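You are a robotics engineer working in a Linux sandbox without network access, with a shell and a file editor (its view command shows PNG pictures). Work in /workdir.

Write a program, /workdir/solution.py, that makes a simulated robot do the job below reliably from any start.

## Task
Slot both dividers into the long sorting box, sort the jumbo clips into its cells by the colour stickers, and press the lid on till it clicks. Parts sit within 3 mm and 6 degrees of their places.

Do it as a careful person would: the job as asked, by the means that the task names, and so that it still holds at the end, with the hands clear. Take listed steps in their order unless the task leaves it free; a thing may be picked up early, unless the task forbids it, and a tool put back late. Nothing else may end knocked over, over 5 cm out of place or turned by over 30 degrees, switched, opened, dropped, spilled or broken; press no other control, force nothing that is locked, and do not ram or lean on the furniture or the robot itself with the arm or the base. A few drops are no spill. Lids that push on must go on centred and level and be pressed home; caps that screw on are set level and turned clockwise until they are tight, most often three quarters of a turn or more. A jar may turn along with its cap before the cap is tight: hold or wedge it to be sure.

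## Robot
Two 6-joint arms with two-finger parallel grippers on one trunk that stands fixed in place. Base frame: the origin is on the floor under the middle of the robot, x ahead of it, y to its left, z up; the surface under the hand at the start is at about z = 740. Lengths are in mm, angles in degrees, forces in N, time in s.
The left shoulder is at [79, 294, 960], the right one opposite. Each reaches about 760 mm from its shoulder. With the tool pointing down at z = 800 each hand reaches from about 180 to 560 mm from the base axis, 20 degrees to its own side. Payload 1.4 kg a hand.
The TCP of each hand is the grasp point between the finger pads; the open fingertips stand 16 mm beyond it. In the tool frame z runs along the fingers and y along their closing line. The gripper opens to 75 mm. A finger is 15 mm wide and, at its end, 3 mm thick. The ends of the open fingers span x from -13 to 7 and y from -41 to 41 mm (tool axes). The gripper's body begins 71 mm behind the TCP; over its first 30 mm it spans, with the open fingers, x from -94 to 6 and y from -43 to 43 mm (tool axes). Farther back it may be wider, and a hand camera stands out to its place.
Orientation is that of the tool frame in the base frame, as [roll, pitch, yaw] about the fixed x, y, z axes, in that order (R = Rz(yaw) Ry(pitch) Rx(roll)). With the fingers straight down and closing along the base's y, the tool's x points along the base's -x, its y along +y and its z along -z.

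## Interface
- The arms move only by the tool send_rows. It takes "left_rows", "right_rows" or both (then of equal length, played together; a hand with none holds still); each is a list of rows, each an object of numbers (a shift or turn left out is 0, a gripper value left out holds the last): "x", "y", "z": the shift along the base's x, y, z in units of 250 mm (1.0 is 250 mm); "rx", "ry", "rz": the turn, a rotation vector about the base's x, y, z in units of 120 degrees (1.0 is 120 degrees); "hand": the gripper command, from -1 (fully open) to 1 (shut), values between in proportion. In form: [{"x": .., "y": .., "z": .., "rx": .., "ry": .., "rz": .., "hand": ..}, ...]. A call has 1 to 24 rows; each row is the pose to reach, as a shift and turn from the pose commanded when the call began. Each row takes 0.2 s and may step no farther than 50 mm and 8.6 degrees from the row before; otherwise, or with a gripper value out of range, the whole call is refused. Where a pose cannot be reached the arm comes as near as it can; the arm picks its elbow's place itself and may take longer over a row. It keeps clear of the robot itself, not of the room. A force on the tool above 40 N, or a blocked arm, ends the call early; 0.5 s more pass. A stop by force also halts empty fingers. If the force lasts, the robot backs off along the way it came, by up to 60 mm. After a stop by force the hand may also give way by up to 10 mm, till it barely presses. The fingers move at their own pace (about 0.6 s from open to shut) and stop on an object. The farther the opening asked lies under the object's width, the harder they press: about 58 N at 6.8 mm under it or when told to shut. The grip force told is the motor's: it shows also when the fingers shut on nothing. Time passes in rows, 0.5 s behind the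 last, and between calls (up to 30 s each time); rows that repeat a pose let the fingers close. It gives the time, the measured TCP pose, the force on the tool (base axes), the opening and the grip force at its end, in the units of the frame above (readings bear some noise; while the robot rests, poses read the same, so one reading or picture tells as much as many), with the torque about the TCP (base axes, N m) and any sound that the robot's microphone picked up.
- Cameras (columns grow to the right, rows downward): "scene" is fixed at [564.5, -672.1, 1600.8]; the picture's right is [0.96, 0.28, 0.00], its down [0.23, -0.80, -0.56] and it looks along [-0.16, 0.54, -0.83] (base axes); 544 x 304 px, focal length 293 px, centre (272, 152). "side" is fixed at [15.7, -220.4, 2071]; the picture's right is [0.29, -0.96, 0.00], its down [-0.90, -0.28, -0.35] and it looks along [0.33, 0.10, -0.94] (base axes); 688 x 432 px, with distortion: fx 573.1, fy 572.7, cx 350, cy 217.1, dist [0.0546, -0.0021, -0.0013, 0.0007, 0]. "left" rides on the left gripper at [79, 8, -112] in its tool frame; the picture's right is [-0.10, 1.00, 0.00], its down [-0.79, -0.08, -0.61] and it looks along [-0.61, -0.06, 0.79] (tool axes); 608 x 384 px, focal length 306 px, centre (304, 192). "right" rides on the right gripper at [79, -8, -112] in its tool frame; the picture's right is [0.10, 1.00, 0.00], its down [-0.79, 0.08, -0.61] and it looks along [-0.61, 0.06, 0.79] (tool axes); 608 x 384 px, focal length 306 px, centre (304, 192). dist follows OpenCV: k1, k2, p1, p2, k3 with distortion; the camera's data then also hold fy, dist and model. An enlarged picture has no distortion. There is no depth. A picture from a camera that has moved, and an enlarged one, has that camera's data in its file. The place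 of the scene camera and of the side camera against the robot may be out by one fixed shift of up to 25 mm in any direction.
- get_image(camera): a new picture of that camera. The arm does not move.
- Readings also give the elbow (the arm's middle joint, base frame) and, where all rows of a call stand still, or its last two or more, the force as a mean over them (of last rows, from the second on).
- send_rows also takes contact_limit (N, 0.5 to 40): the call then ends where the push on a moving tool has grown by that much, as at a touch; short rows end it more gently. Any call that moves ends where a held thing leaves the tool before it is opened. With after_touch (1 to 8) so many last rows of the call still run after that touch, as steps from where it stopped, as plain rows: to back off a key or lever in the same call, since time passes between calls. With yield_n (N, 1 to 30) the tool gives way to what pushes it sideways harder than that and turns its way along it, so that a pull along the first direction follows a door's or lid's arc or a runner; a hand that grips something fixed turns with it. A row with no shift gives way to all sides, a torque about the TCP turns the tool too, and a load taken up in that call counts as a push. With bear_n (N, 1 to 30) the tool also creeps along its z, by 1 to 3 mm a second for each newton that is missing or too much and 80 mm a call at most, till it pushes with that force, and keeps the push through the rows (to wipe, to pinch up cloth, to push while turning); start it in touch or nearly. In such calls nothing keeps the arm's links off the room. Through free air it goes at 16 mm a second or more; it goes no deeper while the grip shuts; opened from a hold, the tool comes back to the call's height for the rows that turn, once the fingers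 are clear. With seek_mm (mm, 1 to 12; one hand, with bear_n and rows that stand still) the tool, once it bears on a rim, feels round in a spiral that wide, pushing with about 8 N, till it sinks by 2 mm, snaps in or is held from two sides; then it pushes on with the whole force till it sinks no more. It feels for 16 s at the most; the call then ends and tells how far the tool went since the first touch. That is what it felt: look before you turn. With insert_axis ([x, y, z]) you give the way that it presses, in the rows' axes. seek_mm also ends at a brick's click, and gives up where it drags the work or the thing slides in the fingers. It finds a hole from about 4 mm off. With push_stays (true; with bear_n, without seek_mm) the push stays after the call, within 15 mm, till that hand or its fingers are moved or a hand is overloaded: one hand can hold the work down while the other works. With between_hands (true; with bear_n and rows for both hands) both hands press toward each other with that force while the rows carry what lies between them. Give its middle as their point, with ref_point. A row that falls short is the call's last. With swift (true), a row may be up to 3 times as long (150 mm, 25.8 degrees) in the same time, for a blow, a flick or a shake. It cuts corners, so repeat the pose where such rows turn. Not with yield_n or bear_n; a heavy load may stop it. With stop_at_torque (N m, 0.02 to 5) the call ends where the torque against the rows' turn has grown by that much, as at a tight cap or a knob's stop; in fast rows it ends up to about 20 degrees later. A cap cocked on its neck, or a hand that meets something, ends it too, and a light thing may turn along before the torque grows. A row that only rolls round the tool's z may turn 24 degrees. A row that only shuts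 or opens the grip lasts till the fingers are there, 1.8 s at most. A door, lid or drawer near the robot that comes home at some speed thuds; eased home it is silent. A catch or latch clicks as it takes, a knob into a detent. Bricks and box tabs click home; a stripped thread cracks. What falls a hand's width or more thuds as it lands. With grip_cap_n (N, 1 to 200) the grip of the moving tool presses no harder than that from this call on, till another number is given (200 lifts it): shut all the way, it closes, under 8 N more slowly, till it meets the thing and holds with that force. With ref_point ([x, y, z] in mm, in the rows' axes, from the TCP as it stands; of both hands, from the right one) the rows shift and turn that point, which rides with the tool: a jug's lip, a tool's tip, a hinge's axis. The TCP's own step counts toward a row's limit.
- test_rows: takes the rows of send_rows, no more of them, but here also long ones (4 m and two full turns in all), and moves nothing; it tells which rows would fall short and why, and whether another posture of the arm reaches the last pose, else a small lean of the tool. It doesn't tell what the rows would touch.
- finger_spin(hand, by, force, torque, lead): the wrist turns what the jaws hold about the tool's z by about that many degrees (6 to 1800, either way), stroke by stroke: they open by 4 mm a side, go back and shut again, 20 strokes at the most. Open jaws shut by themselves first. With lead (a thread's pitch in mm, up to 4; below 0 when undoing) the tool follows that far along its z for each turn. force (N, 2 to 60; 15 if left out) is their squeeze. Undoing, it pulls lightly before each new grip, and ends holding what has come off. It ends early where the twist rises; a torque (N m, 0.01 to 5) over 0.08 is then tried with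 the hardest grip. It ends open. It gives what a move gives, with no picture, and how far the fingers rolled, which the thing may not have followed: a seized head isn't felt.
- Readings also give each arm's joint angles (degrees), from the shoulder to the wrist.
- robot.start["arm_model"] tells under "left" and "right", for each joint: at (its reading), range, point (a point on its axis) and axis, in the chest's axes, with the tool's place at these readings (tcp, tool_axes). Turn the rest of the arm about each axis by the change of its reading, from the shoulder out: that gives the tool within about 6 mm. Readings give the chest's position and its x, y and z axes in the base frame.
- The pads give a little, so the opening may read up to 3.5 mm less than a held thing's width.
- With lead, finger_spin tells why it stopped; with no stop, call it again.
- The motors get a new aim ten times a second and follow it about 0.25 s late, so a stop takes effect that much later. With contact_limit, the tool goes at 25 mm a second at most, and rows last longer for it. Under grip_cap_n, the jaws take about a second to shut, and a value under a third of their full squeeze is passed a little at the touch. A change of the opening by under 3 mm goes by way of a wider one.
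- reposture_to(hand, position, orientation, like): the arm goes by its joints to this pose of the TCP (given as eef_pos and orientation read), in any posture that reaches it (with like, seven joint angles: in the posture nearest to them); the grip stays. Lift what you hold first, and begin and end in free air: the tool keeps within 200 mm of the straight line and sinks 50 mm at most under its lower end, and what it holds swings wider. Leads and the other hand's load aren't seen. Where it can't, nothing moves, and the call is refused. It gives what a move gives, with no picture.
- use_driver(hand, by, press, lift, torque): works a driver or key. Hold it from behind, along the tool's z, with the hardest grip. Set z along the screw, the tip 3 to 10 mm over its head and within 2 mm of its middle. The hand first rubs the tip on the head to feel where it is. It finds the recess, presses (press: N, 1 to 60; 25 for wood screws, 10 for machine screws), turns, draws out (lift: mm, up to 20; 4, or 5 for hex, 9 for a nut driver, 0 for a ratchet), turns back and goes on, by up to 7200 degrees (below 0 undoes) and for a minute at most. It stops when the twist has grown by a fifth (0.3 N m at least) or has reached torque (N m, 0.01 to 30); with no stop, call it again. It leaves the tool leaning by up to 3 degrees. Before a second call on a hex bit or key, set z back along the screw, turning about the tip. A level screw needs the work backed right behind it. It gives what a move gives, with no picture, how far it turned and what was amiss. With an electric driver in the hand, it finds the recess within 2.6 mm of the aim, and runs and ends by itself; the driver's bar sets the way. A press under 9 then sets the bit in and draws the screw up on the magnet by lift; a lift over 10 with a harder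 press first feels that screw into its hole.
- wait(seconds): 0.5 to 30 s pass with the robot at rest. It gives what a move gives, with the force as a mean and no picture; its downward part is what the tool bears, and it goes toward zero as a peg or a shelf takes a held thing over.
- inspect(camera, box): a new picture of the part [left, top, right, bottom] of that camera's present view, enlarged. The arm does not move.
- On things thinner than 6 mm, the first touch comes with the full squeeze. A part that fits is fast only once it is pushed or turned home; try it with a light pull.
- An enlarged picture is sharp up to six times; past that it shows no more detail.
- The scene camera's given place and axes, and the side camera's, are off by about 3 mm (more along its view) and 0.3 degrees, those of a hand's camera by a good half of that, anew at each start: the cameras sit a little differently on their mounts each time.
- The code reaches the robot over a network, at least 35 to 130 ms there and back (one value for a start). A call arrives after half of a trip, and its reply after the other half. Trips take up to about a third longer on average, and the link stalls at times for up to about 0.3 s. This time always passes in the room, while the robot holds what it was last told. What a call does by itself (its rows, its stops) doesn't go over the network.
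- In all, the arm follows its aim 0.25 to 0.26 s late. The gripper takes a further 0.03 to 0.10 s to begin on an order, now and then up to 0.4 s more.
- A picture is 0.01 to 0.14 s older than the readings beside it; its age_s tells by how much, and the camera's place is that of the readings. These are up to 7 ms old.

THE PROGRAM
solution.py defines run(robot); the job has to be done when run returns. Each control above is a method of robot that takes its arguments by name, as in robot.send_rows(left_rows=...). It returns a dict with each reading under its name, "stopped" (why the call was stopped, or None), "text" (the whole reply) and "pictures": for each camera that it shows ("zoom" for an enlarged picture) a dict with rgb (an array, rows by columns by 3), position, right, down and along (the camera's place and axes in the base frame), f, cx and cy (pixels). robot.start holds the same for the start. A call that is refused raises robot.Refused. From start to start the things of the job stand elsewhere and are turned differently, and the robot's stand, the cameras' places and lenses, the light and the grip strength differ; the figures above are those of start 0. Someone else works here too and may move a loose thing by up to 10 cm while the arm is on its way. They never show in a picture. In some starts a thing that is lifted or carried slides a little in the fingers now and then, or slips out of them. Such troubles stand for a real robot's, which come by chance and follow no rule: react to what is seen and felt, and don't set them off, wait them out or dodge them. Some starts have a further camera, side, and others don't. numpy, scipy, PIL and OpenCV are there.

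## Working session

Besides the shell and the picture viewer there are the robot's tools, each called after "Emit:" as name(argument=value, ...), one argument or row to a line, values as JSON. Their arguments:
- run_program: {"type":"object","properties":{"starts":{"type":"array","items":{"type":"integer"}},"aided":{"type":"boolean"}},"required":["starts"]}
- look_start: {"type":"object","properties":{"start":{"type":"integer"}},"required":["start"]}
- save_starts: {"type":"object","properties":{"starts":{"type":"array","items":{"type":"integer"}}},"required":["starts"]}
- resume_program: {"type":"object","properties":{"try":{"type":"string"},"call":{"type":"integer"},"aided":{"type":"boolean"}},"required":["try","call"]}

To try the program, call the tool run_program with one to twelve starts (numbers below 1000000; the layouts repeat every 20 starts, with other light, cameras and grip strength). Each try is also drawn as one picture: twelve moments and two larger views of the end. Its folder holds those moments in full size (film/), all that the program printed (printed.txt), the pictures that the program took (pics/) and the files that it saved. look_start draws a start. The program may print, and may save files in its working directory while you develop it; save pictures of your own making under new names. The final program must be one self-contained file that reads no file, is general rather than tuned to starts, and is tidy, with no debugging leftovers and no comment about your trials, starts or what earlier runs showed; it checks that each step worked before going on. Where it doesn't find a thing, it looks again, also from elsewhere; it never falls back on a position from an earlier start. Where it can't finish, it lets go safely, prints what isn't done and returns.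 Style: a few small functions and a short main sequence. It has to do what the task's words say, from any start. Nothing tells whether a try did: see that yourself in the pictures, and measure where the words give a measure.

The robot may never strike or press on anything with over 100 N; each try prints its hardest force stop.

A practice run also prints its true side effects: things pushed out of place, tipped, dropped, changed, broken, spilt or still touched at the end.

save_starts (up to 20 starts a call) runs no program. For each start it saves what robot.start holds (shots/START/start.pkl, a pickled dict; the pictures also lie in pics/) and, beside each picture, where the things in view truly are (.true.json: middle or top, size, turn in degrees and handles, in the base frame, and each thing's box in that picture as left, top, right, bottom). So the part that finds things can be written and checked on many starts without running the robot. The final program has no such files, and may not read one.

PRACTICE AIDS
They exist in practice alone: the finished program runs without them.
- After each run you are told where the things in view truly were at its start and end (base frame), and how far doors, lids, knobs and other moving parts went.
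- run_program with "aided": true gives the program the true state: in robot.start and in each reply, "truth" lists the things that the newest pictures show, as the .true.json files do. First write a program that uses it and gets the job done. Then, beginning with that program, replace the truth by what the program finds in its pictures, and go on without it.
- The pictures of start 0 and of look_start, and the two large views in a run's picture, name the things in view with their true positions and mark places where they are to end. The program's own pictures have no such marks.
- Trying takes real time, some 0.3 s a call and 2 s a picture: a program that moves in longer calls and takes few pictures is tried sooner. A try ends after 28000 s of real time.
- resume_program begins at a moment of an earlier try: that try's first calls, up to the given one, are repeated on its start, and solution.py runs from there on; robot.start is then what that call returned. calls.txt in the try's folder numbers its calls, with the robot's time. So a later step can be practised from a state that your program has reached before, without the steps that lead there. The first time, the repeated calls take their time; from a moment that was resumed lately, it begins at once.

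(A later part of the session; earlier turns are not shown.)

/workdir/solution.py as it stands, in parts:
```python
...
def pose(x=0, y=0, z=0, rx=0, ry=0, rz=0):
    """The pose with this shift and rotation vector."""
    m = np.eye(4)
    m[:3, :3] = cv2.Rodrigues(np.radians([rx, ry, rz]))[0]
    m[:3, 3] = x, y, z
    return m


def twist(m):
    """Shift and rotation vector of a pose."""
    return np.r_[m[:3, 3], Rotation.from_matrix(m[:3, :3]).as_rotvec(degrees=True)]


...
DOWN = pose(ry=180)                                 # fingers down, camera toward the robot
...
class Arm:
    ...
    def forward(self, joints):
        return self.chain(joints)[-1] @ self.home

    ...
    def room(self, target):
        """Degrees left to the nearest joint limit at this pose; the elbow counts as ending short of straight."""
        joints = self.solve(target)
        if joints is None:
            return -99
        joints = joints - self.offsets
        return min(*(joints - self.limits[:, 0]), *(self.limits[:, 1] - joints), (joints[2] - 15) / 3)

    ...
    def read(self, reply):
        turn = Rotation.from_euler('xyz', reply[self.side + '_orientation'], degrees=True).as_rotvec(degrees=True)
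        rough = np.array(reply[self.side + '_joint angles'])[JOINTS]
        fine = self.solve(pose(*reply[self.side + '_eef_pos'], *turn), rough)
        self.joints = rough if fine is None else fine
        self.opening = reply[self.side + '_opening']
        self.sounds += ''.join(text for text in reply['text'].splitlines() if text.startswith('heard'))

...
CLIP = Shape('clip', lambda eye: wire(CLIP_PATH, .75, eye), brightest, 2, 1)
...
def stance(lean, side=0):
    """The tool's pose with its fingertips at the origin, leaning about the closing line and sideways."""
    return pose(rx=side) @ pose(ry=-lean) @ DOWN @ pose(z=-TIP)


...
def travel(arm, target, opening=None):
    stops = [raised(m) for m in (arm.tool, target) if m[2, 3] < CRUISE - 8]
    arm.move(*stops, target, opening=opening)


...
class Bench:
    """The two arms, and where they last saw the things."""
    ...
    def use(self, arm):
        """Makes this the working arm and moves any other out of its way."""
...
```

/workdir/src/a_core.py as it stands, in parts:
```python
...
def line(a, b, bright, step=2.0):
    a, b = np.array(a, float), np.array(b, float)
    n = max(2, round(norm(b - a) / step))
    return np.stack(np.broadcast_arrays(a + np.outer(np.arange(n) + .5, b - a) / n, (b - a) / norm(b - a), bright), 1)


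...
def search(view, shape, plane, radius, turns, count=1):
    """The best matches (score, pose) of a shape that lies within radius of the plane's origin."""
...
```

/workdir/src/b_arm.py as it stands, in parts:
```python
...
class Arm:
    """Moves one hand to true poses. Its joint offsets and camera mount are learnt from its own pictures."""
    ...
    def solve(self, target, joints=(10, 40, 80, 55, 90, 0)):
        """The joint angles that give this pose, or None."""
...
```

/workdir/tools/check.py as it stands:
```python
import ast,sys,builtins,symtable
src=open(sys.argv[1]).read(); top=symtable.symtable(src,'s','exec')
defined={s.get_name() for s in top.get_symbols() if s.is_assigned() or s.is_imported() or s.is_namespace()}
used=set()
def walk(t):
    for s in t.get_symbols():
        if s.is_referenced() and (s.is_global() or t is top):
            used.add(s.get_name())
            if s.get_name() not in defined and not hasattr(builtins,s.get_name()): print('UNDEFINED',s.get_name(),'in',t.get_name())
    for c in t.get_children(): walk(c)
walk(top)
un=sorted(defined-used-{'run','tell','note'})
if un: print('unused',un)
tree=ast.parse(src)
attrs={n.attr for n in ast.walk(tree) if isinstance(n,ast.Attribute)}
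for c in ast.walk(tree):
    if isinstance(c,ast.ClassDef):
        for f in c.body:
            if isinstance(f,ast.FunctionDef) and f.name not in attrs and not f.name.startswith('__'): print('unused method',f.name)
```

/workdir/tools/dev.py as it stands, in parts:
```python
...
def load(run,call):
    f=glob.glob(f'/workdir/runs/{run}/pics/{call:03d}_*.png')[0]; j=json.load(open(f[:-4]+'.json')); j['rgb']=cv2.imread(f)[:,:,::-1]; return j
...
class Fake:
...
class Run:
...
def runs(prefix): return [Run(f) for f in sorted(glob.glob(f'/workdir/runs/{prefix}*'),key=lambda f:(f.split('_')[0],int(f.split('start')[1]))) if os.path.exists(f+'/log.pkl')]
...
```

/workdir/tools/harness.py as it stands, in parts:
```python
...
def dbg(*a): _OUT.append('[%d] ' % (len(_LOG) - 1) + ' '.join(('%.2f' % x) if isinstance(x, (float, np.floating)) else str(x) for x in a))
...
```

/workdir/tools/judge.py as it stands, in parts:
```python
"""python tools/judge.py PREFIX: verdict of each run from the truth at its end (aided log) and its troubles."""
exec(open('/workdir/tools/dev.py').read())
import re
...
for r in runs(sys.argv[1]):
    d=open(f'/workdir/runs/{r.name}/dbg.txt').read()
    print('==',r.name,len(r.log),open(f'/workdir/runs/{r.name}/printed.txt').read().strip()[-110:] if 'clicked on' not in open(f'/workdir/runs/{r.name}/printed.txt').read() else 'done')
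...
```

View /workdir/tmp/a.png

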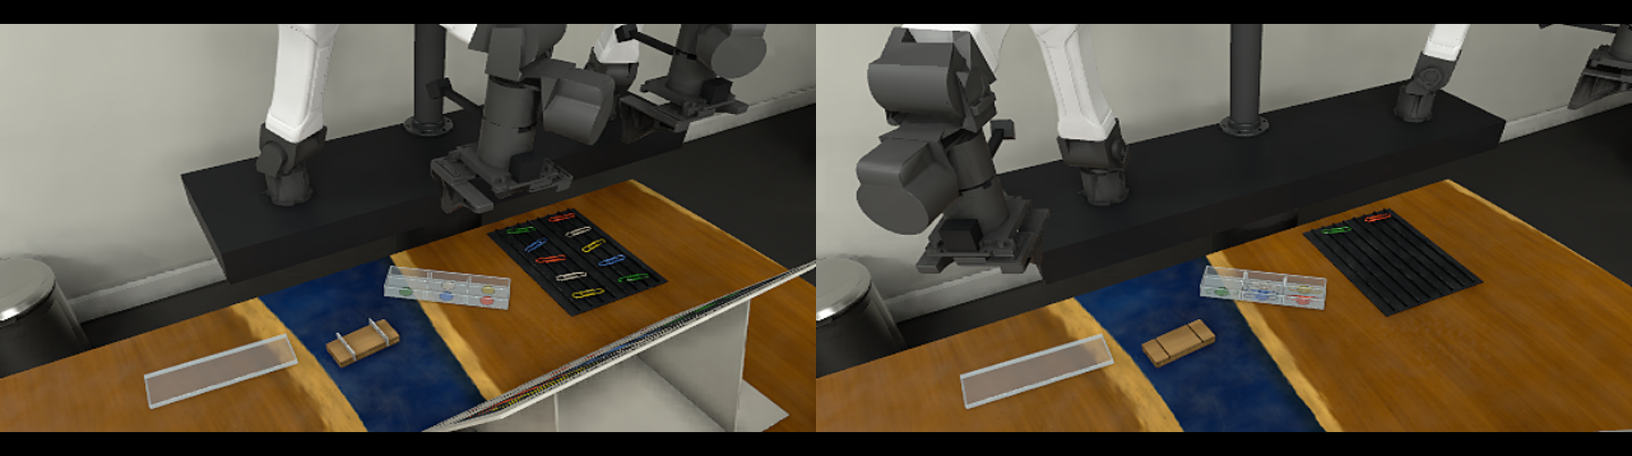

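```bash
cd /workdir && cat > tmp/exp16.py <<'E'


def run(robot):
    import pickle
    bench = Bench(robot); out = []
    rng = np.random.default_rng(int(robot.start['left_eef_pos'][0] * 10))
    for arm in bench.arms:
        bench.use(arm); s = np.sign(arm.points[0, 1])
        travel(arm, pose(380, 100 * s, 830) @ DOWN)
        for k in range(330 if s < 0 else 150):
            for _ in range(100):
                y, z, yaw, lean, side = -s * rng.uniform(-480, 220), rng.uniform(742, 800), rng.uniform(-150, 150), rng.uniform(-25, 32), rng.choice([0, 0, 0, -8, 8])
                poses = [pose(x, y, z, rz=yaw) @ stance(lean, side) for x in np.arange(380, 140, -10)]
                if arm.room(poses[0]) > 4 and arm.room(poses[12]) > 4: break
            begin = arm.forward(arm.aim)
            rows = [np.r_[(m[:3, 3] - begin[:3, 3]) / 250, twist(m @ inv(begin))[3:] / 120].tolist() for m in poses]
            r = robot.test_rows(**{arm.side + '_rows': [dict(zip(('x', 'y', 'z', 'rx', 'ry', 'rz'), row)) for row in rows]})
            out.append((arm.side, (y, z, yaw, lean, side), poses, {k: v for k, v in r.items() if k != 'pictures'}))
    pickle.dump(out, open('map.pkl', 'wb'))
E
cat src/*.py tmp/exp16.py tools/harness.py > solution.py; python tools/check.py solution.py; python - <<'E'
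exec(open('/workdir/tools/dev.py').read())
import re
for r in runs('015'):
    d=open(f'runs/{r.name}/dbg.txt').read().split('\n'); o=[]
    for i,l in enumerate(d):
        if ' CLIP ' in l: cur=[re.findall(r'\[([^\]]*)\]',l)[2].split()[1][:-1]+l.split('] ')[2][0]]
        if ' short ' in l and 'TROU' not in l: cur.append(l.split()[-1][:-1])
        if ' took ' in l and float(l.split()[2])<15:
            c=int(l[1:l.index(']')]); s=[x for x in r.log[c][1] if 'rows' in x][0][:-5]
            rep=r.log[c+1][2]; t=min((t for t in rep['truth'] if 'clip' in t['name']),key=lambda t:norm(np.array(t['centre'])-rep[s+'_eef_pos']))
            o.append(' '.join(cur)+'>'+l.split()[2][:-1]+'/'+l.split()[3][:-3]+'N t%d'%t['tilt']+(' LOST' if 'left the tool' in d[i+1] else ''))
    print(r.name[9:],'; '.join(o))
E
```

```text
unused ['_sys']
100 -20r 2.4>9.8/31N t4; -20r 2.9>9.6/31N t19; -28r 3.1 6.4 3.9>10.1/24N t5; -20r 4.0 5.2 5.3>10.2/26N t1; -20l 3.3 6.1 1.8>10.1/27N t11; -20l 3.4 5.8 -0.7>9.9/25N t2; -28l 2.1>10.2/19N t4; -27.9l 5.0 9.3 5.5>9.9/24N t0; -20l 3.8 5.3 0.7>10.0/29N t1; -19.8l 6.3 8.4 4.3>10.0/21N t8; -20l 2.6>9.6/29N t20
101 -20r 3.6 5.4 5.2>10.2/11N t1; -20r 3.4 4.8 5.0>9.8/23N t2; -20r 2.6>10.1/21N t2; -20r 4.0 5.2 1.7>10.1/20N t9; -27.9r 2.6>10.0/22N t5; -28r 2.6>10.1/20N t0; -27.9r 2.1>9.8/19N t1; -20r 3.4 4.7 0.4>10.2/11N t2; -20r 2.4>10.0/25N t4
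102 -20r 1.2>9.7/23N t22; -20r 1.9>10.1/23N t9; -20r 2.0>9.9/23N t6; -20r 1.7>10.1/19N t0; -20r 0.8>9.8/22N t5; -20r 1.4>10.2/20N t0; -20r 0.4>10.0/26N t0; -20r 0.0>9.7/23N t2; -20r 1.0>9.9/25N t5
103 -20r 2.3>9.9/24N t15; -20r 3.3 5.5 5.3>10.1/23N t1; -20r 2.8>10.1/18N t1; -20r 1.8>10.1/23N t1; -20r 4.6 4.5 5.3>9.3/22N t0 LOST; -20r 2.0>9.9/24N t1; -20l 3.0 5.0 0.5>9.8/26N t4; -20r 3.0 5.3 4.6>10.3/24N t1; -20r 3.5 4.9 6.2>9.9/22N t0
104 -20r 3.8 6.8 5.3>9.6/24N t18; -20r 4.2 5.6 1.6>10.2/9N t4; -20l 3.2 4.8 5.4>9.9/25N t2; -20l 2.3>10.0/24N t0; -13.9l 4.7 6.3 3.4>9.8/25N t4; -20l 3.3 6.2 2.6>9.5/28N t26; -28l 2.6>9.9/26N t4; -20l 3.3 5.7 -0.4>9.9/22N t6; -20l 2.3>9.8/34N t2; -20l 2.1>10.0/23N t2; -28r 4.1 6.9 2.8>9.7/27N t1
105 -20r 3.7 5.3 4.9>10.3/24N t3; -20r 4.1 5.6 1.9>10.0/28N t9; -20r 2.6>9.5/26N t16; -20r 3.3 5.3 2.3>10.4/12N t1; -19.9r 5.6 6.3 4.7>9.3/28N t16; -20r 2.4>10.1/25N t1; -20r 8.1 4.7 5.4>6.1/0N t90; -20r 2.6>10.0/22N t1; -19.9r 5.9 5.8 6.6>5.9/0N t0
106 -28r 5.2 6.4 3.5>10.1/25N t1; -20r 4.1 5.7 5.1>9.9/21N t1; -20r 2.9>10.0/27N t0; -20r 3.9 5.3 1.8>9.7/22N t12; -27.9r 1.5>9.5/21N t5; -28r 2.1>9.9/22N t2; -20r 3.7 4.8 -0.9>9.9/30N t2; -27.8r 5.4 8.6 2.7>9.6/26N t1; -20r 2.3>9.7/22N t1; -19.8l 7.6 9.7 3.8>9.8/23N t1; -20r 5.2 5.0 2.3>9.7/25N t23
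108 -20r 3.2 5.0 4.6>9.3/26N t60 LOST; -20r 2.9>10.3/13N t9; -20r 3.3 5.0 5.5>10.0/25N t0; -20r 3.4 5.6 1.6>10.0/25N t2; -20r 2.4>9.7/23N t26; -20r 2.6>10.0/27N t0; -20r 2.5>9.7/22N t0; -20r 2.5>10.2/24N t9; -20r 1.6>9.9/24N t0; -20r 2.3>9.9/24N t1; -20r 3.6 5.2 5.1>10.2/21N t0
```

Emit:
run_program(
  starts=[100],
  aided=true,
)

```text
start 100: the program ran to its end; ended at 53 s after 486 calls; force stops 0; side effects: none; picture: runs/016_start100/film.png
truly, at the start (base frame, mm): long sorting box middle [424.0, -113.0, 750.0], turned 176.0 degrees; box divider middle [467.0, -250.0, 755.0], turned -67.0 degrees; box divider middle [487.0, -296.0, 755.0], turned -67.0 degrees; jumbo clip middle [422.0, 181.0, 751.0], turned -111.0 degrees; jumbo clip middle [400.0, 100.0, 751.0], turned 59.0 degrees; jumbo clip middle [467.0, 166.0, 751.0], turned -103.0 degrees; jumbo clip middle [443.0, 85.0, 751.0], turned 90.0 degrees; jumbo clip middle [506.0, 151.0, 751.0], turned -95.0 degrees; jumbo clip middle [483.0, 72.0, 751.0], turned 60.0 degrees; jumbo clip middle [549.0, 137.0, 751.0], turned 75.0 degrees; jumbo clip middle [529.0, 59.0, 751.0], turned -116.0 degrees; jumbo clip middle [595.0, 124.0, 751.0], turned -116.0 degrees; jumbo clip middle [569.0, 43.0, 751.0], turned -116.0 degrees; long box lid middle [480.0, -456.0, 744.0], turned -126.0 degrees; ribbed sorting mat middle [496.0, 112.0, 745.0], turned -107.0 degrees; slotted block middle [477.0, -273.0, 747.0], turned -67.0 degrees
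truly, at the end (base frame, mm): long sorting box middle [424.0, -113.0, 750.0], turned 176.0 degrees; box divider middle [467.0, -250.0, 755.0], turned -67.0 degrees; box divider middle [487.0, -296.0, 755.0], turned -67.0 degrees; jumbo clip middle [422.0, 181.0, 751.0], turned -111.0 degrees; jumbo clip middle [400.0, 100.0, 751.0], turned 59.0 degrees; jumbo clip middle [467.0, 166.0, 751.0], turned -103.0 degrees; jumbo clip middle [443.0, 85.0, 751.0], turned 90.0 degrees; jumbo clip middle [506.0, 151.0, 751.0], turned -95.0 degrees; jumbo clip middle [483.0, 72.0, 751.0], turned 60.0 degrees; jumbo clip middle [549.0, 137.0, 751.0], turned 75.0 degrees; jumbo clip middle [529.0, 59.0, 751.0], turned -116.0 degrees; jumbo clip middle [595.0, 124.0, 751.0], turned -116.0 degrees; jumbo clip middle [569.0, 43.0, 751.0], turned -116.0 degrees; long box lid middle [480.0, -456.0, 744.0], turned -126.0 degrees; ribbed sorting mat middle [496.0, 112.0, 745.0], turned -107.0 degrees; slotted block middle [477.0, -273.0, 747.0], turned -67.0 degrees
```

```bash
cd /workdir; python - <<'E'
import pickle
o=pickle.load(open('runs/016_start100/map.pkl','rb'))
for x in o[:5]: print([round(float(v)) for v in x[1]],list(x[3]),x[3]['text'][:700])
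E
```

```text
[-421, 777, 39, 21, 8] ['stopped', 'text', 'right hand would fall short', 'truth'] right hand would fall short: row 18, 19, 20, 21, 22, 23, 24 (row 18: the arm would meet the robot's body; short by 13.0 mm and 0.0 degrees; no clear posture reaches the last pose from here)
[-272, 762, 26, 14, 8] ['stopped', 'text', 'right hand would fall short', 'truth'] right hand would fall short: row 14, 15, 16, 17, 18, 19, 20, 21, 22, 23, 24 (row 14: the arm would meet the robot's body; short by 7.0 mm and 0.0 degrees; no clear posture reaches the last pose from here)
[-66, 756, 14, 0, 8] ['stopped', 'text', 'right hand would fall short', 'truth'] right hand would fall short: row 21, 22, 23, 24 (row 21: the arm would meet the robot's body; short by 4.0 mm and 0.0 degrees; no clear posture reaches the last pose from here)
[-35, 777, 119, 1, -8] ['stopped', 'text', 'right hand would fall short', 'truth'] right hand would fall short: row 13, 14, 15, 16, 17, 18, 19, 20, 21, 22, 23, 24 (row 13: the arm would meet the robot's body; short by 13.0 mm and 0.0 degrees; no clear posture reaches the last pose from here)
[-406, 779, -97, -8, 0] ['stopped', 'text', 'right hand would fall short', 'truth'] right hand would fall short: row 17, 18, 19, 20, 21, 22, 23, 24 (row 17: the arm would meet the robot's body; short by 11.0 mm and 0.0 degrees; no clear posture reaches the last pose from here)
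```

```bash
cd /workdir && cat > tmp/body.py <<'E'
exec(open('/workdir/tools/dev.py').read())
import re,collections
o=pickle.load(open('runs/016_start100/map.pkl','rb')); r=Run('016_start100')
class F: start=dict(r.log[0][2])
arms={s:Arm(F,s) for s in('left','right')}
D=[];why=collections.Counter()
for side,p,poses,rep in o:
    m=re.search(r'\(row (\d+): ([^;]*); short by ([\d.]+) mm and ([\d.]+)',rep['text'])
    why[m.group(2)[:50] if m else rep['text'][:40]]+=1
    if m and 'body' in m.group(2) and int(m.group(1))>1 and float(m.group(3))<16:
        T=pose(float(m.group(3)))@poses[int(m.group(1))-1]; a=arms[side]; q=a.solve(T)
        if q is not None: D.append((T,a.forward(np.r_[q[:5],0]),p,side))
print(why,len(D),F.start['chest position'],[Fake(n).start['chest position'] for n in (1,2,3)])
T=np.array([d[0] for d in D]);W=np.array([d[1] for d in D])
def gap(x,nt):
    P=x[1:].reshape(-1,4); out=[]
    for i,p in enumerate(P):
        M=T if i<nt else W; c=M[:,:3,:3]@p[:3]+M[:,:3,3]
        out.append(np.hypot((c[:,0]-120).clip(0),(x[0]-c[:,2]).clip(0))-p[3])
    return np.min(out,0)
rng=np.random.default_rng(0)
for nt,nw in ((3,1),(4,1),(5,1),(5,0)):
    best=min((least_squares(lambda x:np.r_[gap(x,nt),(x[0]-900)/10,(x[4::4]-35)/10],np.r_[900,np.c_[rng.normal(0,50,(nt+nw,2)),rng.uniform(-220,-90,nt+nw),np.full(nt+nw,35)].ravel()],loss='soft_l1',max_nfev=60) for _ in range(14)),key=lambda s:s.cost)
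    g=gap(best.x,nt); print(nt,nw,best.cost,np.percentile(g,[0,2,10,50,90,98,100]),best.x[0]);print(best.x[1:].reshape(-1,4).round().tolist())
pickle.dump(D,open('tmp/body.pkl','wb'))
E
OMP_NUM_THREADS=1 python tmp/body.py
```

```text
Counter({"the arm would meet the robot's body": 467, 'every row is in reach': 12, 'joint 6 at its end (1 is at the shoulder)': 1}) 467 [0.1, -0.2, 959.9] [[-0.1, 0.1, 959.8], [0.0, -0.1, 959.9], [-0.1, -0.2, 960.0]]
3 1 10.69650251944342 [-0.   -0.   -0.   -0.   -0.   -0.    0.07] 836.6820851340917
[[3.0, -114.0, -46.0, 0.0], [13.0, 57.0, 9.0, 35.0], [-27.0, 18.0, -114.0, 35.0], [326.0, 3.0, -282.0, 0.0]]
4 1 2.640044982055143 [-0. -0. -0. -0. -0. -0.  0.] 899.9999997680924
[[-72.0, 17.0, -24.0, 35.0], [-65.0, 11.0, -173.0, 35.0], [-38.0, 56.0, -103.0, 35.0], [-80.0, -45.0, -35.0, 35.0], [369.0, 1.0, -381.0, 0.0]]
5 1 11.43948170643153 [-0.   -0.   -0.   -0.   -0.   -0.    0.05] 855.965534575981
[[-23.0, -14.0, -129.0, 35.0], [-54.0, 49.0, -104.0, 35.0], [-120.0, -142.0, -76.0, 0.0], [-37.0, -1.0, -134.0, 35.0], [226.0, 10.0, -217.0, 0.0], [225.0, 43.0, -246.0, 0.0]]
5 0 14.953534818183243 [-0.51 -0.   -0.   -0.   -0.   -0.    0.49] 827.8238670042061
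[[-76.0, 34.0, -134.0, 28.0], [-43.0, -22.0, -183.0, 27.0], [146.0, -131.0, -195.0, 0.0], [32.0, 336.0, -157.0, 0.0], [-122.0, -123.0, -101.0, 0.0]]
```

```bash
cd /workdir && python - <<'E'
s=open('tmp/body.py').read()
s=s.replace("out.append(np.hypot((c[:,0]-120).clip(0),(x[0]-c[:,2]).clip(0))-p[3])","a,b=c[:,0]-120,x[0]-c[:,2]; out.append(np.hypot(a.clip(0),b.clip(0))+np.maximum(a,b).clip(None,0)-p[3])")
s=s.replace("rng.uniform(-220,-90,nt+nw)","rng.uniform(-200,-80,nt+nw)").replace("(5,1),(5,0))","(5,1),(6,2))")
open('tmp/body.py','w').write(s)
E
OMP_NUM_THREADS=1 python tmp/body.py | tail -8
```

```text
3 1 3987.225739917998 [-73.33 -32.9  -11.01   0.12  13.77  68.25  93.43] 811.3896535369005
[[3.0, 57.0, -55.0, 51.0], [-31.0, -19.0, -61.0, 98.0], [-93.0, 65.0, -77.0, 42.0], [49.0, 76.0, -417.0, -82.0]]
4 1 3802.892310176054 [-99.97 -41.68  -9.99   0.08  13.62  56.39  78.46] 808.7463603380085
[[1.0, 53.0, -52.0, 55.0], [-8.0, -13.0, -397.0, -2.0], [-93.0, 65.0, -76.0, 41.0], [-2.0, -52.0, -51.0, 57.0], [-11.0, -6.0, -93.0, 81.0]]
5 1 3832.000316867161 [-99.94 -46.61 -10.09  -0.07  10.01  57.43  78.49] 812.5245399224228
[[-3.0, 46.0, -54.0, 62.0], [2.0, -56.0, -53.0, 52.0], [-59.0, 1.0, -79.0, 109.0], [-11.0, -13.0, -396.0, 2.0], [-25.0, -52.0, -88.0, 35.0], [-29.0, -24.0, -159.0, 35.0]]
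6 2 3620.296971696439 [-73.87 -32.17  -8.49  -0.02  13.89  60.04  86.25] 789.2353639968719
[[44.0, -128.0, -333.0, -83.0], [3.0, -58.0, -56.0, 50.0], [21.0, -50.0, 6.0, 29.0], [77.0, 76.0, -0.0, -25.0], [4.0, 59.0, -56.0, 49.0], [-6.0, 20.0, -131.0, 35.0], [43.0, 75.0, -390.0, -65.0], [-29.0, 3.0, -80.0, 99.0]]
```

```bash
cd /workdir && cat > tmp/q.py <<'E'
exec(open('/workdir/tools/dev.py').read())
D=pickle.load(open('tmp/body.pkl','rb'))
im=np.full((420,1300,3),255,np.uint8)
for T,W,p,side in D:
    y,z,yaw,lean,sd=p; x=(T@pose(z=16))[0,3]
    col=cv2.applyColorMap(np.uint8([[(lean+25)/57*255]]),cv2.COLORMAP_JET)[0,0].tolist()
    cv2.circle(im,(int(320+2*yaw),int(410-(x-140)*1.8)),4,col,-1 if z<770 else 1)
    cv2.circle(im,(int(980+y*.6),int(410-(x-140)*1.8)),4,col,-1 if side=='right' else 1)
for x in (200,250,300,350): cv2.line(im,(0,int(410-(x-140)*1.8)),(1300,int(410-(x-140)*1.8)),(200,200,200)); cv2.putText(im,str(x),(625,int(410-(x-140)*1.8)),0,.4,0)
cv2.imwrite('tmp/a.png',im)
E
python tmp/q.py
```

```text
(no output)
```

View /workdir/tmp/a.png

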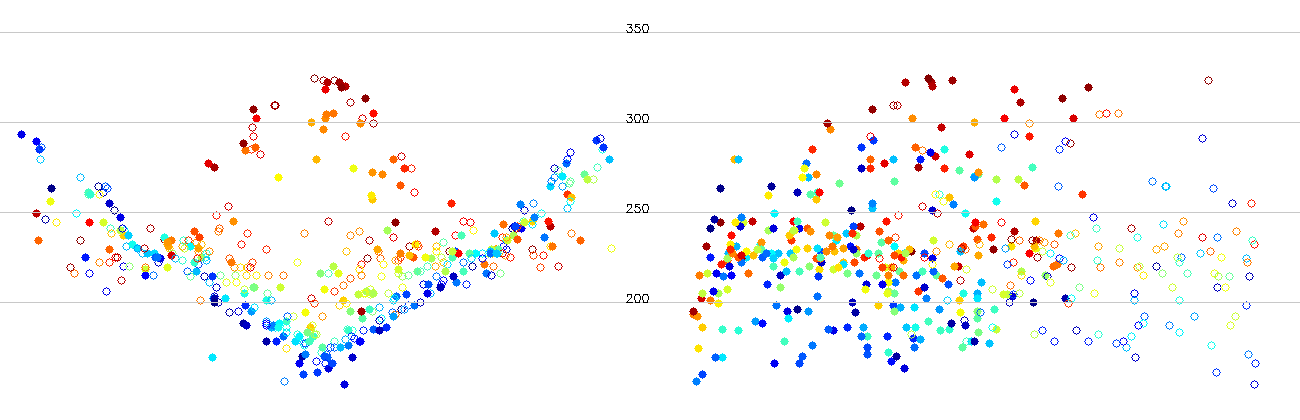

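```bash
cd /workdir && cat > tmp/body2.py <<'E'
exec(open('/workdir/tools/dev.py').read())
D=pickle.load(open('tmp/body.pkl','rb'))
T=np.array([d[0] for d in D]);W=np.array([d[1] for d in D]); S=np.array([[1,1 if d[3]=='right' else -1,1] for d in D])
def gaps(x,nt):
    P=x[3:].reshape(-1,4); out=[]
    for i,p in enumerate(P):
        M=T if i<nt else W
        for s in (-1,1):
            c=M[:,:3,:3]@(p[:3]*[1,s,1])+M[:,:3,3]
            q=np.c_[c[:,0]-120,abs(c[:,1])-x[1],np.maximum(x[0]-c[:,2],c[:,2]-x[2])]
            out.append(norm(q.clip(0),axis=1)+q.max(1).clip(None,0)-p[3])
    return np.array(out)
rng=np.random.default_rng(0)
for P,nt in (([[-85,95,-90,10],[0,95,-90,10],[110,20,-150,10]],3),([[-85,95,-90,10],[0,95,-90,10],[110,20,-150,10],[0,30,-220,30]],3),([[-85,95,-90,10],[0,95,-90,10],[110,20,-150,10],[-60,30,-160,10],[0,30,-220,30]],4)):
    P=np.array(P,float)
    best=min((least_squares(lambda x:np.r_[gaps(x,nt).min(0),(x[:3]-[880,400,960])/20,(x[6::4]-15)/4],np.r_[880,400,960,(P+rng.normal(0,15,P.shape)*[1,1,1,0]).ravel()],loss='soft_l1',max_nfev=80) for _ in range(8)),key=lambda s:s.cost)
    g=gaps(best.x,nt).min(0); print(nt,best.cost,np.percentile(g,[0,2,10,50,90,98,100]),best.x[:3]);print(best.x[3:].reshape(-1,4).round().tolist(),np.bincount(gaps(best.x,nt).argmin(0)//2))
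for i in np.argsort(-abs(g))[:8]: print(g[i].round(),np.round(D[i][2]),D[i][3],T[i][0,3].round())
E
OMP_NUM_THREADS=1 python tmp/body2.py
```

```text
3 848.4120311363745 [-13.95  -6.34  -2.54  -0.01   3.79  12.14  37.83] [806.79 416.27 843.42]
[[-78.0, 38.0, -62.0, 73.0], [0.0, 53.0, -50.0, 56.0], [104.0, 8.0, -130.0, 40.0]] [108 284  75]
3 818.1342018521216 [-14.24  -6.39  -2.42  -0.02   3.37  11.66  37.84] [808.49 416.67 843.65]
[[-78.0, 38.0, -62.0, 72.0], [0.0, 53.0, -50.0, 56.0], [107.0, 6.0, -129.0, 37.0], [71.0, 153.0, -124.0, -4.0]] [106 284  67  10]
4 826.7757211602509 [-14.08  -6.43  -2.39  -0.03   3.66  11.72  37.83] [807.63 416.49 843.58]
[[-79.0, 39.0, -62.0, 72.0], [0.0, 53.0, -50.0, 56.0], [107.0, -7.0, -129.0, 37.0], [-50.0, 10.0, -194.0, 15.0], [62.0, 59.0, -133.0, 18.0]] [106 283  73   0   5]
38.0 [346. 790.   4.   1.   8.] left 216.0
26.0 [-243.  797.   13.   14.    0.] right 224.0
25.0 [-327.  784.  -11.   10.    0.] right 219.0
15.0 [274. 789. -16. -12.   0.] left 195.0
14.0 [257. 799. -24.  -7.   0.] left 203.0
-14.0 [-477.  769.   21.   30.    8.] right 188.0
-14.0 [ 92. 800. 146.  10.   0.] right 232.0
13.0 [-140.  769.   -9.  -23.   -8.] right 177.0
```

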